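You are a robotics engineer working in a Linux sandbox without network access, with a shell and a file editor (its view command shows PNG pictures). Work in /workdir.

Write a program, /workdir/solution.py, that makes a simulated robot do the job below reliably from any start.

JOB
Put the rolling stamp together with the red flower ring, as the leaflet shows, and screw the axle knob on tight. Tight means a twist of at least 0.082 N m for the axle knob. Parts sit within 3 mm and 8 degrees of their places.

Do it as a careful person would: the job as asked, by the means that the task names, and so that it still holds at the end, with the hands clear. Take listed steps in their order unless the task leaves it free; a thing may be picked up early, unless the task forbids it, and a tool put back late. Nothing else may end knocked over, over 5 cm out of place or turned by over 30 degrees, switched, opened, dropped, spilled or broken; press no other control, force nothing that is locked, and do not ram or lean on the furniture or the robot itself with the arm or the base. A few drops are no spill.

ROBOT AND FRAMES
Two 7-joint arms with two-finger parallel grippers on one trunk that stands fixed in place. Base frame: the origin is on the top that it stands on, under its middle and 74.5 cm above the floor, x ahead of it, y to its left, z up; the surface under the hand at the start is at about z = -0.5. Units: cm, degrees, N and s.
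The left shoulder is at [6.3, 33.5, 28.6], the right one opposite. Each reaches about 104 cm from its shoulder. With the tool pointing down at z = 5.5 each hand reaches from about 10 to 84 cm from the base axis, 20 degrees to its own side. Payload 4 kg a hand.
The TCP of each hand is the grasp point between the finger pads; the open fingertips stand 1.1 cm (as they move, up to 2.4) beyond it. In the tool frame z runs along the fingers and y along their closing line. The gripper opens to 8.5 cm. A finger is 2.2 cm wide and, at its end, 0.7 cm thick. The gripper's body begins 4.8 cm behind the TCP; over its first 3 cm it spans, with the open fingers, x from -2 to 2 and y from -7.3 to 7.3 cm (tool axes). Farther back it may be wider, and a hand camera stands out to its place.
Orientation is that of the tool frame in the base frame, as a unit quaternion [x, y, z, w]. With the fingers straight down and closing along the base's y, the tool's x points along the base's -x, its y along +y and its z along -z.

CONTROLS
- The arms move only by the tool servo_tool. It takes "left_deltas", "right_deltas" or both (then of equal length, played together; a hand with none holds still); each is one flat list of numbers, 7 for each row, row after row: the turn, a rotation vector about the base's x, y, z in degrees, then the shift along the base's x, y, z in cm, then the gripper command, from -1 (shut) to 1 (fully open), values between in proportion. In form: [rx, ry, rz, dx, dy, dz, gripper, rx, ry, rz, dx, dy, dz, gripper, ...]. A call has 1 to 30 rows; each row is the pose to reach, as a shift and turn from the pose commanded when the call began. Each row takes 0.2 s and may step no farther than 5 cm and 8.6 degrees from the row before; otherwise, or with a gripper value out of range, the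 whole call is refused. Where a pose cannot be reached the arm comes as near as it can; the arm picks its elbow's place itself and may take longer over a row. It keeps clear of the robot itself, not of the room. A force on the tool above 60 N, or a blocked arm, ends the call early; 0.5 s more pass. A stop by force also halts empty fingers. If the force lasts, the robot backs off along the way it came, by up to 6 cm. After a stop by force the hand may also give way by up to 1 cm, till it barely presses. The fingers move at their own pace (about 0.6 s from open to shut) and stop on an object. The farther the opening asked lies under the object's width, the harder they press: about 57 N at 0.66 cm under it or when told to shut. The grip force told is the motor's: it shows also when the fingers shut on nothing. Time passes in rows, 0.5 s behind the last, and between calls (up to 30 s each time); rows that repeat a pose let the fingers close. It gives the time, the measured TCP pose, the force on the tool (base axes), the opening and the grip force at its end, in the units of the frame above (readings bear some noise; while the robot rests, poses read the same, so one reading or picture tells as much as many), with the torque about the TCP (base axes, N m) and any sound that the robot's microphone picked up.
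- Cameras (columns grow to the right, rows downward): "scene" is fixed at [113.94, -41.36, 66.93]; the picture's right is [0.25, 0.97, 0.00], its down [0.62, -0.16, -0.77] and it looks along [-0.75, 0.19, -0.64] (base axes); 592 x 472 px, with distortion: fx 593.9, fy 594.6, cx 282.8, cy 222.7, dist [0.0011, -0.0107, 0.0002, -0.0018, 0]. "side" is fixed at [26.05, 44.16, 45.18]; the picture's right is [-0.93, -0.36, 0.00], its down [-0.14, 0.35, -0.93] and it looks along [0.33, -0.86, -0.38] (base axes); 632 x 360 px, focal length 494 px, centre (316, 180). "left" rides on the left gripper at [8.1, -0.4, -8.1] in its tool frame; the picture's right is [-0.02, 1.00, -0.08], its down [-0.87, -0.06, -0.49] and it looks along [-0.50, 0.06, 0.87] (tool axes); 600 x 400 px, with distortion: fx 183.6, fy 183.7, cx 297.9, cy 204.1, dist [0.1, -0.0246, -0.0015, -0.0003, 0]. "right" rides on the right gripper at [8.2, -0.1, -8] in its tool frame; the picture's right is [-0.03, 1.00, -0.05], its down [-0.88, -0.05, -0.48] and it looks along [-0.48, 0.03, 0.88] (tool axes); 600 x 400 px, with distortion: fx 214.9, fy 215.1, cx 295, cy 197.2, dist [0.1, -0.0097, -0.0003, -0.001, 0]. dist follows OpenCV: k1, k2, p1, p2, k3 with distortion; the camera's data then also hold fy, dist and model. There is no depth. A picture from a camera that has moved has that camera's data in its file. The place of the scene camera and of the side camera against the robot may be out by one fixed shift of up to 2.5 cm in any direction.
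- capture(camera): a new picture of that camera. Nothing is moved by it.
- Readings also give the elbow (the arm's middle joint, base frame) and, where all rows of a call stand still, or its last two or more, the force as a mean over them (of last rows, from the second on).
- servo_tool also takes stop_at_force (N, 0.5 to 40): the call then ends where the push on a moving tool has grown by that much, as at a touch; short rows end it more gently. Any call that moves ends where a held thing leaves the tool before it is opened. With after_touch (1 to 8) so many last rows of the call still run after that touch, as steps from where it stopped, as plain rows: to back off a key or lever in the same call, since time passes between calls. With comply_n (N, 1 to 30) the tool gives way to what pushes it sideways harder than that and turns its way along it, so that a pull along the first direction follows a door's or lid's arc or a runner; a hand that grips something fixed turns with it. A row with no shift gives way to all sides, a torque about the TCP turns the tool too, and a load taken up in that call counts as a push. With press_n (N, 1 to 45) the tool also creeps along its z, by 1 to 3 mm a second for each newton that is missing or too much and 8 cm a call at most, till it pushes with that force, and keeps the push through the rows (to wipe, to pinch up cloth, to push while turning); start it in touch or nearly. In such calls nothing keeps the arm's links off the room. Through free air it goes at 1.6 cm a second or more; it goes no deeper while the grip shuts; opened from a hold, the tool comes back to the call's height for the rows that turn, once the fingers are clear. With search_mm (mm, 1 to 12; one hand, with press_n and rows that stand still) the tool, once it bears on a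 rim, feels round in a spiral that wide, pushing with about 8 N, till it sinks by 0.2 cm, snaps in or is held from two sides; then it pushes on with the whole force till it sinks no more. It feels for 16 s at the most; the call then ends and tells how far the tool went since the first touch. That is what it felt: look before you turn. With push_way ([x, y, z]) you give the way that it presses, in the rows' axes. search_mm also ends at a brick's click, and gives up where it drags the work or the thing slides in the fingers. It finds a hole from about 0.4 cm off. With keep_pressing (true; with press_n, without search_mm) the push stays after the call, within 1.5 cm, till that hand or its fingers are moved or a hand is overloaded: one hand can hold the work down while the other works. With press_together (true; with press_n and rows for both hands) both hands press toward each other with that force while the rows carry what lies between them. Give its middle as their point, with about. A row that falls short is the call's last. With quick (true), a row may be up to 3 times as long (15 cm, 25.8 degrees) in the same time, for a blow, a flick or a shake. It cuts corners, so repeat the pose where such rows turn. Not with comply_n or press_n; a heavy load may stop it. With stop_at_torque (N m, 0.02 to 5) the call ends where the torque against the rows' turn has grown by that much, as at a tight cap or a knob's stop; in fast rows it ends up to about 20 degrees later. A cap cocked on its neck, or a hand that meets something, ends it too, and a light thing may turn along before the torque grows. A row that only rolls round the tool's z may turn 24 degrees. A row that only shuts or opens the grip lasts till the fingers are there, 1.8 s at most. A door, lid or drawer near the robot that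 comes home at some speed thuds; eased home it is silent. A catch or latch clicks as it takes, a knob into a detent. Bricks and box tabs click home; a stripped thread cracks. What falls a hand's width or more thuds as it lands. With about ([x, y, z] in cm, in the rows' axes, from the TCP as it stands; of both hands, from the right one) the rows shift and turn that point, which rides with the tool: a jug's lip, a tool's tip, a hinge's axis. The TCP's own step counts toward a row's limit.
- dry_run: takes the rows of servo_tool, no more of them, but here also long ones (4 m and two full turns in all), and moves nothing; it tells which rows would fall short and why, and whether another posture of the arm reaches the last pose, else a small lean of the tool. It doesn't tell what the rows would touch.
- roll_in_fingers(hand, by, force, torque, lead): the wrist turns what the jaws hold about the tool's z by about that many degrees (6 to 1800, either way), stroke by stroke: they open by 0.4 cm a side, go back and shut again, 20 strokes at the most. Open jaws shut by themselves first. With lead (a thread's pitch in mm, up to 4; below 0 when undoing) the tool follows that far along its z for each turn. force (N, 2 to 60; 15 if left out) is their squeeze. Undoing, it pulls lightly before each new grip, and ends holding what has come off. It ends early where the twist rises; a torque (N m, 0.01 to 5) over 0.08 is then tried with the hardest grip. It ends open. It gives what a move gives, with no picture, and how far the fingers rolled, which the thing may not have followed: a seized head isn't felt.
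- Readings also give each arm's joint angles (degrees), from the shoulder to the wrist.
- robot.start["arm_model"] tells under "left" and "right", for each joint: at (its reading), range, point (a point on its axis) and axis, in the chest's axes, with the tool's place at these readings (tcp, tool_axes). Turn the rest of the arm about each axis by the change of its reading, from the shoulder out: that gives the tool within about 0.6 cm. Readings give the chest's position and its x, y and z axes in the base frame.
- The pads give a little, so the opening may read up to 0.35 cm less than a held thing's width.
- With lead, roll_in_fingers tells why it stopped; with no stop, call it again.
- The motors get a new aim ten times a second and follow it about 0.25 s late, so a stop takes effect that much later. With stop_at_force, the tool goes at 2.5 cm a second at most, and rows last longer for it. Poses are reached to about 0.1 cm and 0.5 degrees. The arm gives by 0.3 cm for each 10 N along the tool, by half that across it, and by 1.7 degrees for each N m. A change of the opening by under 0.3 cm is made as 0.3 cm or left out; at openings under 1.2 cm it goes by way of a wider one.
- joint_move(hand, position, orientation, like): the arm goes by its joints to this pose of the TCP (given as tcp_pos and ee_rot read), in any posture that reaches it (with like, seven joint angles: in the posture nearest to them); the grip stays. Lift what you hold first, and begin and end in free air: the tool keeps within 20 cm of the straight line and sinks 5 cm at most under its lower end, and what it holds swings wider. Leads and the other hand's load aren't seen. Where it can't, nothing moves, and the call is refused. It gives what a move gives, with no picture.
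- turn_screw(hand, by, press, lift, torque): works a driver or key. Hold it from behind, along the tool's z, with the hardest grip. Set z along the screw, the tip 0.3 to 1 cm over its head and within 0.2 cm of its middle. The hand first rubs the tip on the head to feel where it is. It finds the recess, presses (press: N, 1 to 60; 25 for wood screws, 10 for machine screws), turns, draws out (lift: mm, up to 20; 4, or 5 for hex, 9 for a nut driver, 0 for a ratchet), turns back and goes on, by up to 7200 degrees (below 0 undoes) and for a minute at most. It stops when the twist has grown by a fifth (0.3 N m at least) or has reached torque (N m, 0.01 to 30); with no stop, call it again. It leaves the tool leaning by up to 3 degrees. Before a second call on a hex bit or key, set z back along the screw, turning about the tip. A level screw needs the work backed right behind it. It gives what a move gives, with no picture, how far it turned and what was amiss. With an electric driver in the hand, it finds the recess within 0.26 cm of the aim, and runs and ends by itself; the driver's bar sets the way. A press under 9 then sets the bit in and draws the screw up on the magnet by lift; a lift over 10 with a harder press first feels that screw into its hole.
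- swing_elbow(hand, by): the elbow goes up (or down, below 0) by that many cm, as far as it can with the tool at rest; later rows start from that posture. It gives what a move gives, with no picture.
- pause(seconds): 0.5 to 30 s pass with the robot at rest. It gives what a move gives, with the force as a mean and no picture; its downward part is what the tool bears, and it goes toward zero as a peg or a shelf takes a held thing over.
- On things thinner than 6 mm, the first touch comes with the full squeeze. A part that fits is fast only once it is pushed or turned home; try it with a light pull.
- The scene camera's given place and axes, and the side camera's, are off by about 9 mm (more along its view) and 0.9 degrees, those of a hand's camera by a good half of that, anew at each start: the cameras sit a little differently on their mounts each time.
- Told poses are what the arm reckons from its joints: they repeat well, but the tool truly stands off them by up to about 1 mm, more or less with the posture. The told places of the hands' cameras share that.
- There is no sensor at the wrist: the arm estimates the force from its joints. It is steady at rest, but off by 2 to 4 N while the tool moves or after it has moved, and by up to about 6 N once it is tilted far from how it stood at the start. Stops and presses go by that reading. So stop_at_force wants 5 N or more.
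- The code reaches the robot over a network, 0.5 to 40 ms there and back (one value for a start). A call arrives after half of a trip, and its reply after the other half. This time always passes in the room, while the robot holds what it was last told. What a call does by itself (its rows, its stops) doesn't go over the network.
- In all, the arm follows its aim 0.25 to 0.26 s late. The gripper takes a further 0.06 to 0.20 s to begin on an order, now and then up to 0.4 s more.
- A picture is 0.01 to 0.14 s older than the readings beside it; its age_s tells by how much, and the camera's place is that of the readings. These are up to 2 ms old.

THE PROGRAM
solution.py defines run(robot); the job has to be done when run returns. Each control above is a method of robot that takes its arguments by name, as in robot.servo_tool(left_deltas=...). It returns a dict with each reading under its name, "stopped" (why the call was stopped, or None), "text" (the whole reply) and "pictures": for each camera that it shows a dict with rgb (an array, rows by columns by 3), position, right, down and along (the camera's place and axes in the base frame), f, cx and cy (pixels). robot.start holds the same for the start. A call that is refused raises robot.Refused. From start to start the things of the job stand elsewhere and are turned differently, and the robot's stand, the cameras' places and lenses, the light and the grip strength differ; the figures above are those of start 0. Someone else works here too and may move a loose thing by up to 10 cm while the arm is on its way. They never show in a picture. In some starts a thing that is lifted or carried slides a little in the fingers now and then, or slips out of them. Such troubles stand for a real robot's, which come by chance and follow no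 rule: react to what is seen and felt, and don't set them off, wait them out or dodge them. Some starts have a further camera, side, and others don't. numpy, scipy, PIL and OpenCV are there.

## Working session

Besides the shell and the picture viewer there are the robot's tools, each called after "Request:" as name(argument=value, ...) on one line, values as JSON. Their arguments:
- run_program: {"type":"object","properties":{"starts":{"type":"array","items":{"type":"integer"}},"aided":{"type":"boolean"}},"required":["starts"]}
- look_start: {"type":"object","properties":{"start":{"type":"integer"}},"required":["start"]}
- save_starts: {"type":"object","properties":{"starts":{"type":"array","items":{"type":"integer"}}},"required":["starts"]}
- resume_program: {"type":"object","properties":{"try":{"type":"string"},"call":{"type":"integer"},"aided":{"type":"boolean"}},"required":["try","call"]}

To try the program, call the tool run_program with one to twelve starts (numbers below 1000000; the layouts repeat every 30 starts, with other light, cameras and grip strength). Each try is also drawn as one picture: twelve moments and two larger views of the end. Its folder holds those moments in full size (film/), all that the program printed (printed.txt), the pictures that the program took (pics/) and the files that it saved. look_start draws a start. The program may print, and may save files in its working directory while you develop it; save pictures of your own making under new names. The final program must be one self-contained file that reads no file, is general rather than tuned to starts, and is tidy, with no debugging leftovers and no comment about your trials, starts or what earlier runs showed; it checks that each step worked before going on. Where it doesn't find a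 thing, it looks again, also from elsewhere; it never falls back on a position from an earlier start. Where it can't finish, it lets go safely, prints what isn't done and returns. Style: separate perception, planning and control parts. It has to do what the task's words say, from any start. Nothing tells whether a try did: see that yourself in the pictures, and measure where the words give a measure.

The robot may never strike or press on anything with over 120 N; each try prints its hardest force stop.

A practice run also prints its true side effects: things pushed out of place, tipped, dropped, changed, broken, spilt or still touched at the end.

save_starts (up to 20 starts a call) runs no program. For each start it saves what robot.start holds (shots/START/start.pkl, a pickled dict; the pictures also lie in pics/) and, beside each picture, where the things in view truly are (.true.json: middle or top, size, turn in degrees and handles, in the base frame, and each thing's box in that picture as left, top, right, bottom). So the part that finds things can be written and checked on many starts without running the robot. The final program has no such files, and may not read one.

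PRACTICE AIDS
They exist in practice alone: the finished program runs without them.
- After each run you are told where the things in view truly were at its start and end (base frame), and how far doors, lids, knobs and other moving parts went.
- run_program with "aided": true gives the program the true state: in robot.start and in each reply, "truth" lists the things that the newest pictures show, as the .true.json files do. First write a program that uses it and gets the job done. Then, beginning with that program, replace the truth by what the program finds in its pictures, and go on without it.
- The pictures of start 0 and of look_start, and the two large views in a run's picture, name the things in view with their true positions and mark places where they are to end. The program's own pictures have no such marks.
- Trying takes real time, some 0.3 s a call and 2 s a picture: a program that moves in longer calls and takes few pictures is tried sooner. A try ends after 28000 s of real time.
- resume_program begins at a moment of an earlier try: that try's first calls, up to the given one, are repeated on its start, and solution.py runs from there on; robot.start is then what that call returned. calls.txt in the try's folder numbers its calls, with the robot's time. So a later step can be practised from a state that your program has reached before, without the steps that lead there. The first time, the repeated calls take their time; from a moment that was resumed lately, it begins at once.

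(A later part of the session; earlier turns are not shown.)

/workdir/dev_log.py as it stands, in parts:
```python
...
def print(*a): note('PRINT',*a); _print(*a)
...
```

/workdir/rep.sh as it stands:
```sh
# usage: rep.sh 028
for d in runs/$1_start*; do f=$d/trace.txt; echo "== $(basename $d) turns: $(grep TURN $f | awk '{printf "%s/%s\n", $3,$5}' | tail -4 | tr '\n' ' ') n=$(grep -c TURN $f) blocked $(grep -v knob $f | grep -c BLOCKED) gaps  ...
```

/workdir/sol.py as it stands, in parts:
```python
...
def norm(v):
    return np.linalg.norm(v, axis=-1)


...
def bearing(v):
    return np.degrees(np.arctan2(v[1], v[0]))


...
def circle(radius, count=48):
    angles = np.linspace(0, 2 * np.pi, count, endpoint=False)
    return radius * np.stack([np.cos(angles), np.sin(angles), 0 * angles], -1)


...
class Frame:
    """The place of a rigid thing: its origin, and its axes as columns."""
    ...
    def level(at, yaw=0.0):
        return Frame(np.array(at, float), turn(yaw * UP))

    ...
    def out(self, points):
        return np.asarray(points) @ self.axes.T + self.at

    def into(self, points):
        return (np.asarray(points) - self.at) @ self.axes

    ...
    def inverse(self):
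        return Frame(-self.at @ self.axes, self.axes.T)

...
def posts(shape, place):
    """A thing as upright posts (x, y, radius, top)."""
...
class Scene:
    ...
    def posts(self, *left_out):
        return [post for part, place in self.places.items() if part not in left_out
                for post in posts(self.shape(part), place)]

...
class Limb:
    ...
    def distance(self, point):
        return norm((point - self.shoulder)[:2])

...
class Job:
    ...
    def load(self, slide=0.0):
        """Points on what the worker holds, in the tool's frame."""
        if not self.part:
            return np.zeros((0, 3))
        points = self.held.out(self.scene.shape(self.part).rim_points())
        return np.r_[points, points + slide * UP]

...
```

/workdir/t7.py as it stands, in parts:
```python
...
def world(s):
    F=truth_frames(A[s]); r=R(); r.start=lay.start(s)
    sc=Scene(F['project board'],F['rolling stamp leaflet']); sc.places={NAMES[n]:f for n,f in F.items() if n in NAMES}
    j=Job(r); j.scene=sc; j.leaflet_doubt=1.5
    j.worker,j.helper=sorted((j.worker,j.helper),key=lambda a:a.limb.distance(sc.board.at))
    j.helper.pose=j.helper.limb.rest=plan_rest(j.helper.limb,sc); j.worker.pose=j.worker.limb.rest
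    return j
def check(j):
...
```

```bash
cd /workdir && bash rep.sh 035; cat > t22.py <<'E'
import pickle,glob,sys,numpy as np
for d in sys.argv[1:]:
    print(d); last=None
    for f in sorted(glob.glob(f'runs/{d}/log*.pkl')):
        for e in pickle.load(open(f,'rb')):
            t=e['truth'].get('rolling stamp leaflet')
            h=e['h']; r=e['r']
            if e['n']<30 or (t and (t['centre'],t['yaw'])!=last):
                print(e['n'],h,e['stack'][:2],t and (t['centre'],t['yaw']),r[h+'_tcp_pos'],'el',r[h+'_elbow'],r[h+'_joint angles'])
            if t: last=(t['centre'],t['yaw'])
E
python t22.py 035_start111 030_start81; head -32 runs/035_start111/trace.txt | cut -c1-190
```

```text
== 035_start103 turns: 1/5.89 0/5.88 0/5.83 1/5.83  n=18 blocked 0 gaps -0.00 0.01 0.01 0.01 -0.02 0.05  minelbow 42.9 lifts 4 0
== 035_start104 turns: 0/5.92 0/5.87 1/5.85 1/5.84  n=17 blocked 0 gaps -0.01 0.00 0.05 0.02 -0.01 0.04  minelbow 47.4 lifts 3 0
== 035_start105 turns: 0/5.92 0/5.87 1/5.86 1/5.86  n=17 blocked 0 gaps -0.06 -0.06 -0.04 -0.07 -0.05 -0.04  minelbow 42.09 lifts 0 0
== 035_start106 turns: 0/5.92 0/5.87 0/5.82 1/5.81  n=17 blocked 0 gaps -0.69 -0.02 -0.03 0.01 -0.01 -0.02 0.07  minelbow 40.11 lifts 3 1
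== 035_start107 turns: 0/5.97 0/5.92 1/5.87 1/5.87  n=16 blocked 0 gaps -0.00 -0.01 0.01 -0.00 -0.00 -0.00  minelbow 40.1 lifts 1 0
== 035_start108 turns: 0/5.97 0/5.92 1/5.87 1/5.87  n=16 blocked 0 gaps -0.01 0.00 0.04 -0.01 -0.03 0.02  minelbow 46.62 lifts 2 0
== 035_start109 turns: 1/5.89 0/5.88 1/5.88 1/5.87  n=18 blocked 0 gaps 0.02 0.01 0.04 0.02 0.01 0.02  minelbow 42.11 lifts 1 0
== 035_start110 turns: 0/5.97 0/5.92 1/5.87 1/5.86  n=16 blocked 0 gaps 0.02 0.04 -0.72 0.04 0.06 0.01 0.06  minelbow 45.61 lifts 1 0
== 035_start111 turns: 0/5.97 0/5.92 1/5.90 1/5.90  n=16 blocked 0 gaps -0.04 -0.09 -0.04 -0.10 -0.07 -0.08  minelbow 51.3 lifts 8 0
== 035_start112 turns: 0/5.96 0/5.91 1/5.90 1/5.90  n=17 blocked 0 gaps -0.01 -0.01 0.03 0.03 -0.00 -0.01  minelbow 44.2 lifts 8 0
== 035_start113 turns: 0/5.96 0/5.91 1/5.90 1/5.90  n=17 blocked 0 gaps 0.04 0.06 0.08 0.06 0.04 0.03  minelbow 49.41 lifts 1 0
== 035_start99 turns: 0/5.92 0/5.87 1/5.86 1/5.85  n=17 blocked 0 gaps -0.14 -0.12 -0.10 -0.13 -0.14 -0.14  minelbow 45.41 lifts 4 0
035_start111
3 left ['_run_module_as_main', '_run_code'] ([29.8, -47.8, 12.5], 133.0) [47.08, 4.49, 34.0] el [11.6, 29.69, 70.2] [35.5, 8.8, 0.9, 96.2, -0.1, 49.8, 0.1]
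6 right ['_run_module_as_main', '_run_code'] ([29.8, -47.8, 12.5], 133.0) [54.18, -46.43, 34.02] el [12.41, -34.6, 70.09] [-8.9, 8.9, 7.9, 96.0, -1.7, 50.4, 1.4]
9 right ['_run_code', 'survey'] ([30.4, -47.5, 12.5], 132.0) [29.42, -10.49, 14.34] el [13.39, -25.49, 69.31] [48.2, 14.7, -16.2, 131.7, 42.5, 36.0, -109.3]
11 right ['_run_code', 'survey'] ([30.4, -47.5, 12.5], 132.0) [36.81, -10.98, 16.09] el [32.08, -32.61, 61.59] [2.8, 39.1, -59.6, 103.2, 39.0, 71.0, 2.5]
14 right ['_run_code', 'survey'] ([30.4, -47.5, 12.5], 132.0) [47.12, -23.16, 15.98] el [26.7, -39.1, 64.71] [-14.6, 31.5, -41.0, 102.7, 24.7, 55.2, 54.1]
16 right ['_run_code', 'survey'] ([30.8, -47.2, 12.5], 131.0) [37.63, -18.81, 12.88] el [6.11, -14.62, 66.49] [92.2, 25.1, 59.6, 142.0, 20.7, 5.8, -73.2]
18 right ['_run_code', 'survey'] ([30.8, -47.2, 12.5], 131.0) [59.74, -31.82, 16.09] el [35.89, -30.9, 58.11] [5.1, 45.2, 8.1, 66.6, -5.4, 78.5, 3.6]
20 right ['_run_code', 'survey'] ([30.8, -47.2, 12.5], 131.0) [58.35, -29.95, 15.99] el [30.91, -25.29, 61.59] [18.5, 37.9, 26.2, 83.7, -18.0, 62.5, -62.4]
22 right ['_run_code', 'survey'] ([30.8, -47.2, 12.5], 131.0) [66.46, -37.48, 15.44] el [34.9, -27.5, 58.6] [12.0, 44.1, 23.8, 73.0, -10.5, 58.8, -42.9]
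24 right ['_run_code', 'survey'] ([30.8, -47.2, 12.5], 131.0) [63.55, -45.67, 14.36] el [28.9, -48.2, 60.39] [-32.4, 41.1, -18.9, 84.4, -6.1, 44.9, 60.5]
26 right ['station', 'take'] ([30.8, -47.2, 12.5], 131.0) [53.71, -22.73, 15.43] el [28.41, -29.2, 64.01] [10.9, 32.7, -1.9, 91.4, 1.5, 55.8, 2.6]
28 right ['station', 'take'] ([30.8, -47.2, 12.5], 131.0) [61.62, -20.44, 10.27] el [35.71, -27.32, 57.81] [11.9, 46.1, -1.4, 75.8, 1.4, 58.0, 2.2]
030_start81
3 left ['_run_module_as_main', '_run_code'] ([29.9, -47.8, 12.5], 133.0) [46.65, 3.82, 34.0] el [11.4, 29.19, 70.11] [39.8, 8.9, 5.0, 96.1, -1.3, 50.1, 1.6]
6 right ['_run_module_as_main', '_run_code'] ([29.9, -47.8, 12.5], 133.0) [55.95, -35.41, 33.95] el [12.39, -33.6, 70.19] [-1.0, 8.8, 2.4, 96.4, -0.8, 49.6, 0.9]
9 right ['_run_code', 'survey'] ([30.5, -47.1, 12.5], 131.0) [29.38, -10.05, 14.35] el [11.88, -24.6, 69.41] [58.0, 14.2, -4.8, 131.5, 37.9, 34.0, -103.8]
11 right ['_run_code', 'survey'] ([30.5, -47.1, 12.5], 131.0) [36.76, -10.5, 16.11] el [29.0, -30.22, 63.71] [8.8, 34.0, -48.4, 103.3, 32.1, 66.1, 9.7]
13 right ['_run_code', 'survey'] ([30.5, -47.1, 12.5], 131.0) [47.11, -22.66, 16.0] el [28.8, -42.9, 62.59] [-21.5, 36.9, -55.0, 102.2, 34.7, 59.7, 45.1]
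16 right ['_run_code', 'survey'] ([30.8, -46.8, 12.5], 130.0) [37.58, -18.45, 12.89] el [5.69, -14.21, 66.21] [93.5, 25.7, 61.2, 141.5, 7.8, 6.1, -59.7]
18 right ['_run_code', 'survey'] ([30.8, -46.8, 12.5], 130.0) [59.74, -31.32, 16.12] el [35.91, -30.4, 58.1] [5.9, 45.3, 8.7, 66.5, -5.7, 78.6, 4.3]
20 right ['_run_code', 'survey'] ([30.8, -46.8, 12.5], 130.0) [58.33, -29.44, 16.02] el [30.8, -24.79, 61.49] [19.7, 38.0, 27.0, 83.6, -18.2, 62.7, -62.5]
22 right ['_run_code', 'survey'] ([30.8, -46.8, 12.5], 130.0) [66.43, -36.98, 15.44] el [35.0, -27.1, 58.5] [12.7, 44.2, 24.4, 72.8, -10.9, 59.2, -42.4]
24 right ['_run_code', 'survey'] ([30.8, -46.8, 12.5], 130.0) [63.58, -45.27, 14.4] el [29.09, -47.9, 60.49] [-31.6, 41.0, -18.3, 84.3, -6.5, 45.2, 61.1]
26 right ['station', 'take'] ([30.8, -46.8, 12.5], 130.0) [53.58, -21.96, 15.46] el [28.27, -28.61, 63.99] [12.6, 32.7, -0.7, 91.3, 0.6, 55.8, 0.5]
28 right ['station', 'take'] ([30.8, -46.8, 12.5], 130.0) [61.6, -20.02, 10.3] el [35.6, -26.82, 57.81] [12.9, 46.0, -0.3, 75.7, 0.5, 58.1, 0.6]
1 l t 7.5 ['find_table', 'reset_posture'] [47.08, 4.5, 34.02] F [1.5, -1.7, 2.5] T -0.03 el 70.2 w 8.52 0.0  
2 l t 8.4 ['find_table', 'reset_posture'] [47.08, 4.49, 34.0] F [1.5, -1.7, 2.6] T -0.02 el 70.2 w 8.52 0.0  
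3 pic ['_run_module_as_main', '_run_code', 'find_table']
4 r t 17.2 ['find_table', 'reset_posture'] [54.19, -46.42, 34.03] F [-1.4, -0.3, -0.5] T -0.23 el 70.09 w 8.52 0.1  
5 r t 18.1 ['find_table', 'reset_posture'] [54.18, -46.43, 34.02] F [-1.5, -0.3, -0.3] T -0.23 el 70.09 w 8.52 0.1  
6 pic ['_run_module_as_main', '_run_code', 'find_table']
7 l t 34.7 ['_run_code', 'find_table'] [39.82, 36.2, 34.03] F [1.0, -1.1, 0.9] T -0.2 el 70.49 w 8.52 0.0  
8 r t 38.3 ['look_from', 'travel'] [29.42, -10.49, 14.34] F [-1.1, -1.2, 1.3] T -0.05 el 69.31 w 8.52 0.0  
9 pic ['_run_code', 'survey', 'look_round', 'look_from']
10 r t 42.1 ['look_from', 'travel'] [36.81, -10.98, 16.09] F [-1.5, -0.2, -0.4] T -0.07 el 61.59 w 8.52 0.1  
11 pic ['_run_code', 'survey', 'look_round', 'look_from']
12 r t 43.7 ['travel', 'lift_elbow'] [36.78, -11.0, 16.07] F [0.0, -0.5, -0.8] T -0.3 el 65.11 w 8.52 0.1  
13 r t 45.6 ['look_from', 'travel'] [47.12, -23.16, 15.98] F [-1.2, -1.0, -0.1] T -0.04 el 64.71 w 8.52 0.0  
14 pic ['_run_code', 'survey', 'look_round', 'look_from']
15 r t 50.1 ['look_from', 'travel'] [37.63, -18.81, 12.88] F [-0.1, -1.5, -0.5] T -0.29 el 66.49 w 8.52 0.0  
16 pic ['_run_code', 'survey', 'look_round', 'look_from']
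17 r t 53.4 ['look_from', 'travel'] [59.74, -31.82, 16.09] F [-0.8, -0.3, 1.0] T 0.0 el 58.11 w 8.52 0.0  
18 pic ['_run_code', 'survey', 'look_round', 'look_from']
19 r t 56.6 ['look_from', 'travel'] [58.35, -29.95, 15.99] F [-0.5, -0.2, 1.6] T -0.26 el 61.59 w 8.52 0.1  
20 pic ['_run_code', 'survey', 'look_round', 'look_from']
21 r t 58.4 ['look_from', 'travel'] [66.46, -37.48, 15.44] F [-1.1, 1.3, -0.3] T -0.23 el 58.6 w 8.52 0.1  
22 pic ['_run_code', 'survey', 'look_round', 'look_from']
23 r t 62.0 ['look_from', 'travel'] [63.55, -45.67, 14.36] F [1.2, 1.0, 0.7] T -0.24 el 60.39 w 8.52 0.0  
24 pic ['_run_code', 'survey', 'look_round', 'look_from']
25 r t 94.5 ['look_from', 'travel'] [53.71, -22.73, 15.43] F [-0.4, -0.5, 0.2] T -0.31 el 64.01 w 4.39 0.1  
26 pic ['station', 'take', 'locate', 'look_from']
27 r t 96.3 ['look_from', 'travel'] [61.62, -20.44, 10.27] F [-0.3, -0.6, 1.3] T -0.1 el 57.81 w 4.39 0.1  
28 pic ['station', 'take', 'locate', 'look_from']
   measure handle (array([ 70.87, -17.8 ,  -0.1 ]), 0, array([0.08, 0.02, 0.  ]))
29 r t 98.3 ['station', 'take'] [61.7, -20.27, 4.51] F [1.2, 0.2, 0.1] T -0.08 el 55.19 w 4.39 0.1  
30 r t 100.0 ['station', 'take'] [61.7, -20.26, 2.96] F [0.7, 0.9, 1.0] T -0.04 el 54.4 w 4.39 0.0  
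31 r t 101.5 ['close_on', 'set_jaws'] [61.66, -20.3, 2.98] F [-0.4, 0.9, 4.3] T 0.0 el 54.39 w 2.81 50.2  
```

View /workdir/runs/035_start111/film.png

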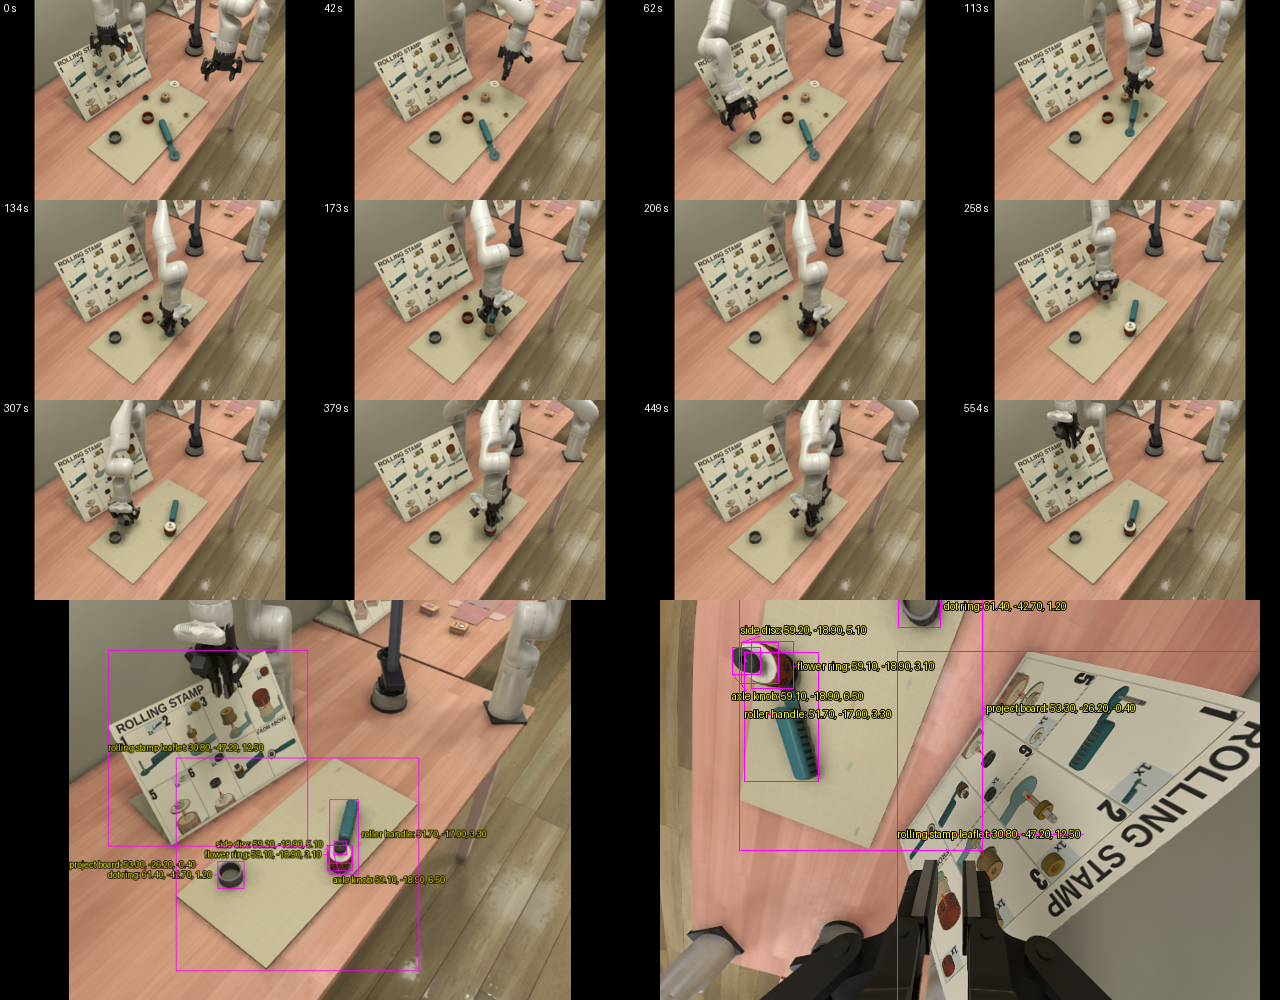

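```bash
cd /workdir && cat t7.py; cat lay.py | head -40; cat devlib.py | head -60
```

```text
from dbg import *
from show import load
import time, lay, sys, os
class R: pass
def truths():
    if os.path.exists('truths.pkl'): return pickle.load(open('truths.pkl','rb'))
    A={}
    for s in range(30):
        T={}
        for k in (s,s+30):
            try: T={**lay.truth(k),**T}
            except Exception: pass
        A[s]=T
    for name,L in list(logs())+[(d,load(d)[:10]) for d in os.listdir('runs') if d[:3] in('025','028','030')]:
        s=int(name.split('start')[1])%30
        for e in L: A[s]={**e.get('truth',{}),**A[s]}
    pickle.dump(A,open('truths.pkl','wb')); return A
A=truths()
def world(s):
    F=truth_frames(A[s]); r=R(); r.start=lay.start(s)
    sc=Scene(F['project board'],F['rolling stamp leaflet']); sc.places={NAMES[n]:f for n,f in F.items() if n in NAMES}
    j=Job(r); j.scene=sc; j.leaflet_doubt=1.5
    j.worker,j.helper=sorted((j.worker,j.helper),key=lambda a:a.limb.distance(sc.board.at))
    j.helper.pose=j.helper.limb.rest=plan_rest(j.helper.limb,sc); j.worker.pose=j.worker.limb.rest
    return j
def check(j):
    sc,w,o=j.scene,j.worker,j.helper; t=time.time()
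    st=plan_station(w.limb,o.limb,sc.places[HANDLE],sc,j.still_things(HANDLE)); msg=''
    if st is None:
        r=plan_relocation(w.limb,o.limb,sc,j.still_things(HANDLE))
        if r is None: return 'NO STATION %.0fs'%(time.time()-t)
        old=sc.places[HANDLE]
        try: g=j.choose_grip(HANDLE)
        except Trouble: return 'NO HANDLE GRIP'
        j.part,j.held=HANDLE,g.frame.inverse()@sc.places.pop(HANDLE); put=carried_to(w.limb,j.held,g,r[1])
        if not route(w.limb,g,put.shifted(3*UP),j.obstacles(w),2.2,j.load(SLIDE),put.at[2]-j.floor+4): msg+='NO CARRY '
        j.part=None
        sc.places[HANDLE]=r[1]; msg+='move %.0f cm %.0f deg (tilt %d)'%(norm(r[1].at-old.at),wrap(r[1].yaw-old.yaw),r[0].tilt)
        st=plan_station(w.limb,o.limb,sc.places[HANDLE],sc,j.still_things(HANDLE))
    msg+=' stroke %.0f off %.0f |'%(st.stroke[0]-st.stroke[1],wrap(st.heading-st.handle.yaw)); G=[]; w.pose=watch=over_axle(st.handle,st.heading)
    if not route(w.limb,watch,Pose(st.handle.at+10*UP,st.heading),j.obstacles(w),4): msg+=' NOWATCH'
    for part in ASSEMBLY_ORDER:
        try:
            g=j.choose_grip(part); txt='%d'%g.tilt; j.part,j.held=part,g.frame.inverse()@sc.places.pop(part)
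            if g.tilt:
                p=plan_lay_down(w.limb,part,j.held,sc,j.obstacles(w))
                txt+='NOLAY' if not p else '' if route(w.limb,g,p.shifted(3*UP),j.obstacles(w),part.width,j.load(SLIDE),p.at[2]-j.floor+4) else 'NOLAYROUTE'
            elif not route(w.limb,g,watch,j.obstacles(w),part.width,j.load(),j.held.at[2]+4): txt+='NOROUTE'
        except Trouble: txt='NONE(%.0f)'%w.limb.distance(sc.places.pop(part).at)
        G.append(txt); j.part=None
    return '%s %s %s %.1fs'%(w.side[0],msg,' '.join(G),time.time()-t)
if __name__=='__main__':
    for s in range(int(sys.argv[1]),30,2): print(s,check(world(s)),flush=True)
import json, glob, numpy as np, pickle
def truth(s):
    T={}
    for f in glob.glob(f'/workdir/shots/{s}/pics/*.true.json'):
        for t in json.load(open(f))['things']: T[t['name']]=t
    return T
def start(s): return pickle.load(open(f'/workdir/shots/{s}/start.pkl','rb'))
import numpy as np, pickle
from scipy.spatial.transform import Rotation as Rot
def down(yaw, tilt=0):
    return Rot.from_euler('z', yaw, degrees=True)*Rot.from_euler('y', -tilt, degrees=True)*Rot.from_quat([1,0,0,0])
class Dev:
    def __init__(s, robot, h):
        s.robot=robot; s.h=h; s.r=robot.start; s.log=[]; s.sync(); s.g=1.0
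        s.truth={t['name']:t for t in robot.start.get('truth',[])}
    def sync(s):
        s.p=np.array(s.r[s.h+'_tcp_pos']); s.R=Rot.from_quat(s.r[s.h+'_ee_rot'])
    def upd(s,r):
        for t in r.get('truth',[]): s.truth[t['name']]=t
    def show(s,tag=''):
        r=s.r;h=s.h
        print(tag,'t',r['clock'],'p',r[h+'_tcp_pos'],'F',r[h+'_force'],'T',r[h+'_torque'],'w',r[h+'_gripper_width'],r[h+'_gripper_force'],'q',r[h+'_joint angles'],r['stopped'])
    def extra(s):
        std=('clock','left_','right_','chest','left joints','right joints')
        print('   ',[l for l in s.r['text'].split('\n') if not l.startswith(std)])
    def move(s,p=None,R=None,g=None,step=4,rstep=8,hold=0,**kw):
        p=s.p if p is None else np.array(p,float); R=s.R if R is None else R
        if g is not None: s.g=g
        rv=(R*s.R.inv()).as_rotvec(degrees=True); d=p-s.p
        n=int(max(np.linalg.norm(rv)/rstep,np.linalg.norm(d)/step))+1
        rows=[]
        for i in list(range(1,n+1))+[n]*hold: rows+=[*(rv*i/n),*(d*i/n),s.g]
        s.r=s.robot.servo_tool(**{s.h+'_deltas':[float(x) for x in rows]},**kw); s.upd(s.r)
        s.p,s.R=p,R
        if s.r['stopped'] or 'press_n' in kw or np.linalg.norm(np.array(s.r[s.h+'_tcp_pos'])-p)>0.5: s.sync(); s.show('resync'); s.extra()
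        return s.r
    def jump(s,p,R,like=(0,20,0,90,0,70,0)):
        s.r=s.robot.joint_move(hand=s.h,position=[float(x) for x in p],orientation=list(R.as_quat()),like=list(like)); s.upd(s.r)
        s.p,s.R=np.array(p,float),R
    def snap(s,tag,cam=None):
        cam=cam or s.h
        r=s.robot.capture(camera=cam); s.upd(r)
        e=dict(tag=tag,pic=r['pictures'][cam],r={k:v for k,v in s.r.items() if k not in('pictures','truth')},truth=dict(s.truth),h=s.h,cmd=(s.p.copy(),s.R.as_quat()))
        s.log.append(e); return e
    def save(s): pickle.dump(s.log,open('log.pkl','wb'))
    def axle(s):
        t=s.truth['roller handle']; a=np.radians(t['yaw'])
        return np.array(t['centre'][:2])-7.65*np.array([np.cos(a),np.sin(a)])
```

```bash
cd /workdir && export OMP_NUM_THREADS=1 && cat > t23.py <<'E'
from t7 import *
for s in range(30):
    j=world(s); sc=j.scene; b=sc.board
    l=b.inverse()@sc.leaflet
    d=lambda p:min(j.worker.limb.distance(p),j.helper.limb.distance(p))
    print(s,j.worker.side[0],b.at[:2].round(),round(b.yaw%360),'r%.0f a%.0f'%(norm(b.at[:2]),bearing(b.at)),'L',l.at[:2].round(),round(l.yaw),' '.join('%s(%.0f,%.0f|%.0f)'%(p.name[:2],*b.into(f.at)[:2],j.worker.limb.distance(f.at)) for p,f in sorted(sc.places.items(),key=lambda x:x[0].name)))
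E
python t23.py
```

```text
0 r [ 52. -31.] 130 r61 a-31 L [-5. 19.] 7 ax(-11,-11|61) do(-17,7|54) dr(24,2|34) fl(4,8|37) ha(-1,-3|49) si(26,13|24) sp(-21,-2|62)
1 r [ 60. -20.] 148 r64 a-19 L [-0. 18.] 1 ax(19,-13|56) do(-17,7|65) dr(-25,-13|83) fl(11,-9|56) ha(12,3|46) si(25,-2|44) sp(-2,-14|68)
2 l [49. 42.] 221 r65 a41 L [-6. 22.] -12 ax(-10,-4|51) do(-17,7|62) dr(-16,-2|58) fl(20,-10|22) ha(4,-17|35) si(26,-12|15) sp(1,8|48)
3 l [42. 48.] 209 r64 a48 L [-5. 22.] 4 ax(21,-10|18) do(-17,7|57) dr(-15,-5|54) fl(27,-4|12) ha(-5,-7|44) si(20,7|22) sp(-5,12|47)
4 l [45. 25.] 191 r51 a29 L [-2. 20.] -5 ax(23,4|23) do(-17,7|58) dr(22,-8|17) fl(-24,3|63) ha(-9,11|53) si(21,9|29) sp(-8,3|48)
5 r [ 59. -14.] 145 r61 a-13 L [-1. 22.] 3 ax(15,11|40) do(-17,7|63) dr(-10,-8|69) fl(9,6|47) ha(1,-8|63) si(2,9|48) sp(-17,-6|72)
6 l [41. 49.] 217 r64 a50 L [16. 18.] 3 ax(-4,11|46) do(-17,7|57) dr(19,-9|19) fl(6,-10|32) ha(4,0|35) si(16,9|28) sp(-25,1|63)
7 l [52. 31.] 199 r60 a31 L [ 3. 24.] -4 ax(-17,-1|61) do(-17,7|64) dr(23,1|26) fl(-2,-8|46) ha(8,1|39) si(24,10|33) sp(-22,18|74)
8 r [ 55. -25.] 142 r60 a-25 L [-7. 19.] -8 ax(25,1|36) do(-17,7|58) dr(-26,2|69) fl(7,-12|55) ha(-29,-13|80) si(6,0|45) sp(3,11|40)
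9 l [54. 22.] 188 r59 a22 L [ 4. 17.] -2 ax(2,-11|45) do(-17,7|68) dr(-19,-11|65) fl(19,-10|28) ha(-4,-6|52) si(2,11|53) sp(-12,-3|60)
10 r [ 54. -27.] 140 r60 a-27 L [ 1. 21.] -7 ax(-20,-3|65) do(-17,7|57) dr(-5,-12|60) fl(2,11|39) ha(17,2|36) si(21,11|27) sp(-11,-5|60)
11 r [ 66. -19.] 142 r69 a-16 L [ 7. 23.] 8 ax(-12,-12|79) do(-17,7|69) dr(-3,2|62) fl(27,-6|55) ha(12,-14|68) si(27,2|48) sp(-16,-12|81)
12 l [42. 18.] 178 r45 a24 L [ 6. 22.] 13 ax(15,-11|21) do(-17,7|57) dr(-23,-12|59) fl(25,-3|16) ha(-5,-10|42) si(6,9|37) sp(-11,-7|48)
13 l [40. 46.] 207 r61 a49 L [ 1. 25.] 3 ax(14,11|26) do(-17,7|55) dr(9,1|28) fl(3,11|37) ha(3,-12|34) si(19,-3|18) sp(-26,-6|63)
14 l [43. 44.] 217 r62 a45 L [12. 24.] 6 ax(27,-0|17) do(-17,7|57) dr(7,10|38) fl(-25,-4|62) ha(-0,-11|37) si(26,9|25) sp(-8,4|48)
15 l [62. 17.] 178 r65 a15 L [ 2. 18.] 3 ax(8,12|55) do(-17,7|77) dr(12,-13|45) fl(2,-6|56) ha(6,6|55) si(16,6|46) sp(-22,1|81)
16 r [ 62. -17.] 152 r64 a-15 L [-3. 21.] -3 ax(2,4|54) do(-17,7|67) dr(9,-10|60) fl(-4,10|55) ha(-23,-2|77) si(28,-12|54) sp(-9,5|61)
17 l [70. 30.] 192 r76 a24 L [12. 19.] 1 ax(-3,-11|65) do(-17,7|82) dr(25,13|47) fl(1,2|64) ha(21,-11|41) si(7,-12|55) sp(-24,-9|86)
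18 l [48. 17.] 183 r51 a20 L [-5. 19.] 1 ax(-11,1|55) do(-17,7|63) dr(-25,-7|67) fl(18,-5|27) ha(5,-13|37) si(12,-12|29) sp(-3,8|51)
19 l [48. 19.] 178 r51 a22 L [ 8. 22.] -8 ax(-21,2|65) do(-17,7|62) dr(27,-8|16) fl(-18,-5|60) ha(14,-6|29) si(25,11|29) sp(-8,10|54)
20 r [ 49. -33.] 137 r59 a-34 L [ 0. 18.] -6 ax(6,11|31) do(-17,7|53) dr(19,-7|39) fl(-18,-12|65) ha(6,2|38) si(18,-14|45) sp(-11,2|50)
21 r [ 53. -26.] 139 r59 a-26 L [ 3. 23.] -3 ax(9,12|32) do(-17,7|56) dr(15,4|36) fl(0,3|46) ha(-8,-18|67) si(27,7|29) sp(13,-9|49)
22 r [ 61. -26.] 144 r66 a-23 L [11. 21.] 12 ax(18,-10|53) do(-17,7|65) dr(-16,-10|74) fl(2,-12|63) ha(-9,-2|64) si(33,-6|45) sp(21,-12|54)
23 l [46. 40.] 210 r61 a41 L [-6. 21.] -7 ax(26,-3|15) do(-17,7|59) dr(17,-8|22) fl(-25,-11|63) ha(-1,4|42) si(-6,9|50) sp(-10,-8|48)
24 r [ 49. -31.] 132 r58 a-32 L [-2. 20.] -3 ax(26,-6|39) do(-17,7|52) dr(-26,-10|69) fl(10,-12|48) ha(-14,-13|63) si(1,11|35) sp(-19,-10|63)
25 l [47. 25.] 188 r53 a28 L [12. 21.] 8 ax(3,0|38) do(-17,7|60) dr(-2,8|46) fl(7,-10|32) ha(-25,-2|65) si(19,0|24) sp(-5,-12|45)
26 l [62. 16.] 171 r64 a15 L [ 3. 25.] 21 ax(-19,-3|77) dr(19,-7|39) fl(-25,6|85) ha(10,-4|48) si(22,10|40) sp(-3,12|64)
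27 l [49. 19.] 188 r52 a21 L [ 6. 21.] 5 ax(-16,-6|58) do(-17,7|63) dr(-13,-1|57) fl(22,-9|21) ha(11,-10|31) si(23,6|31) sp(-27,-0|70)
28 l [50. 29.] 181 r58 a30 L [ 6. 24.] 7 ax(25,6|22) do(-17,7|62) dr(-15,0|59) fl(6,10|41) ha(1,-2|43) si(-2,5|47) sp(-15,-12|59)
29 l [60. 15.] 173 r61 a14 L [ 6. 23.] 17 ax(-7,-13|62) dr(-23,-2|79) fl(27,-9|29) ha(5,6|54) si(10,-10|46) sp(-6,10|65)
```

```bash
cd /workdir && export OMP_NUM_THREADS=1 && cat > t24.py <<'E'
from t7 import *
def mixed(n):
    rng=np.random.default_rng(n); i,k=rng.integers(0,30,2)
    j=world(int(i)); other=world(int(k)).scene; sc=j.scene
    b=Frame.level(sc.board.at+(*rng.uniform(-2,2,2),0),sc.board.yaw+rng.uniform(-3,3))
    sc.leaflet=b@sc.board.inverse()@sc.leaflet; sc.board=b
    sc.places={p:b@other.board.inverse()@f for p,f in other.places.items()}
    return j,(int(i),int(k))
if __name__=='__main__':
    for n in range(int(sys.argv[1]),int(sys.argv[2]),2):
        j,ik=mixed(n); print(n,ik,check(j),flush=True)
E
(timeout 560 python t24.py 0 400 > o0.txt &  timeout 560 python t24.py 1 400 > o1.txt; wait); cat o0.txt o1.txt | wc -l; grep -h "NO" o0.txt o1.txt
```

```text
400
6 (13, 16) l move 10 cm 45 deg (tilt 0) stroke 150 off 124 | 0 0 0 NONE(12) 0 0.6s
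12 (18, 7) l move 3 cm -45 deg (tilt 0) stroke 130 off 67 | NONE(75) 0 0 0 0 1.9s
80 (27, 22) l  stroke 150 off 132 | -20 0 0 -30NOLAYROUTE -10 0.6s
94 (1, 7) r move 3 cm 90 deg (tilt 0) stroke 150 off -75 | NONE(65) 0 0 0 0 2.1s
104 (21, 25) NO STATION 1s
138 (19, 17) l NO CARRY move 9 cm 30 deg (tilt -30) stroke 150 off 90 | 0 0 0 0 0 1.0s
206 (16, 25) NO STATION 1s
232 (19, 17) l NO CARRY move 9 cm 45 deg (tilt -37) stroke 150 off 81 | 0 0 0 0 0 1.1s
252 (25, 16) l move 1 cm 15 deg (tilt 0) stroke 150 off -132 | 0 0 0 NONE(12) 0 0.5s
262 (22, 25) NO STATION 1s
288 (6, 22) l move 2 cm 30 deg (tilt 0) stroke 150 off 127 | -20 0 0 NONE(6) -20 0.6s
336 (11, 28) r move 17 cm -30 deg (tilt 0) stroke 150 off -75 | NONE(80) 10 0 10 0 17.0s
378 (19, 16) l move 1 cm 15 deg (tilt 0) stroke 150 off -131 | 0 0 0 NONE(14) 0 1.8s
382 (0, 7) r move 1 cm 120 deg (tilt 0) stroke 150 off -72 | NONE(54) 0 0 0 0 2.2s
17 (22, 25) NO STATION 1s
63 (13, 16) l move 10 cm 45 deg (tilt 0) stroke 150 off 132 | 0 0 0 NONE(12) 0 0.6s
89 (25, 17) l NO CARRY move 9 cm 30 deg (tilt -37) stroke 150 off 96 | 0 0 0 0 0 0.7s
91 (22, 8) NO STATION 1s
95 (13, 16) l move 10 cm 45 deg (tilt 0) stroke 150 off 133 | 0 0 0 NONE(12) 0 0.6s
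135 (14, 16) l move 6 cm 30 deg (tilt 0) stroke 150 off 125 | 0 0 0 NONE(8) 0 0.5s
157 (1, 7) r move 3 cm 90 deg (tilt 0) stroke 150 off -67 | NONE(66) 0 0 0 0 1.8s
217 (22, 25) NO STATION 1s
219 (4, 20) l move 6 cm -120 deg (tilt 0) stroke 150 off 69 | 0 -20 0 NONE(17) 0 5.9s
227 (12, 14) l  stroke 150 off 128 | 0 10 0 -10 -20NOLAYROUTE 1.1s
231 (6, 16) l move 10 cm 45 deg (tilt 0) stroke 150 off 127 | 0 0 0 NONE(11) 0 0.7s
251 (2, 16) l move 4 cm 15 deg (tilt 0) stroke 150 off -132 | 0 0 0 NONE(16) 0 0.5s
259 (6, 17) NO STATION 1s
285 (22, 1) r move 2 cm -135 deg (tilt 0) stroke 150 off -130 | 37 NONE(81) 0 0 0 4.3s
327 (11, 19) r move 11 cm 120 deg (tilt 0) stroke 150 off -69 | 10 0 45 0 NONE(74) 13.5s
```

```bash
cd /workdir && export OMP_NUM_THREADS=1 && cat > t25.py <<'E'
from t24 import *
def draw(j,title):
    S=3.2; im=np.full((400,400,3),255,np.uint8); sc=j.scene
    cy=sc.board.at[1]*0.5
    P=lambda p:(int(200-(p[1]-cy)*S),int(370-p[0]*S))
    poly=lambda pts,c:cv2.polylines(im,[np.array([P(p) for p in pts])],True,c,1)
    poly(sc.board.out([(27.5,13,0),(-27.5,13,0),(-27.5,-13,0),(27.5,-13,0)]),(0,150,0))
    poly(sc.leaflet.out([(-21,0,0),(21,0,0),(21,19,0),(-21,19,0)]),(0,0,0))
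    for p,f in sc.places.items():
        for x,y,r,_ in posts(p.shape,f): cv2.circle(im,P((x,y)),int(r*S),(200,0,0),1)
        cv2.putText(im,p.name[:2],P(f.at+(0,-2.5,0)),0,0.4,(0,0,200))
    for a in (j.worker,j.helper): cv2.circle(im,P(a.limb.shoulder),int(4.6*S),(0,0,255) if a is j.worker else (99,99,99),-1)
    cv2.circle(im,P((0,0)),int(8*S),(0,0,0),1)
    cv2.putText(im,title,(3,12),0,0.45,(0,0,0)); return im
if __name__=='__main__':
    ims=[draw(mixed(int(a.split(':')[0]))[0],a) for a in sys.argv[1:]]
    while len(ims)%4: ims.append(ims[0]*0)
    cv2.imwrite('v/a.png',np.vstack([np.hstack(ims[k:k+4]) for k in range(0,len(ims),4)]))
E
python t25.py 104:nostation 91:nostation 259:nostation 138:nocarry 80:disc_layroute 227:knob_layroute 12:spacer 336:spacer 285:drum 327:knob 219:disc 251:disc
```

```text
(no output)
```

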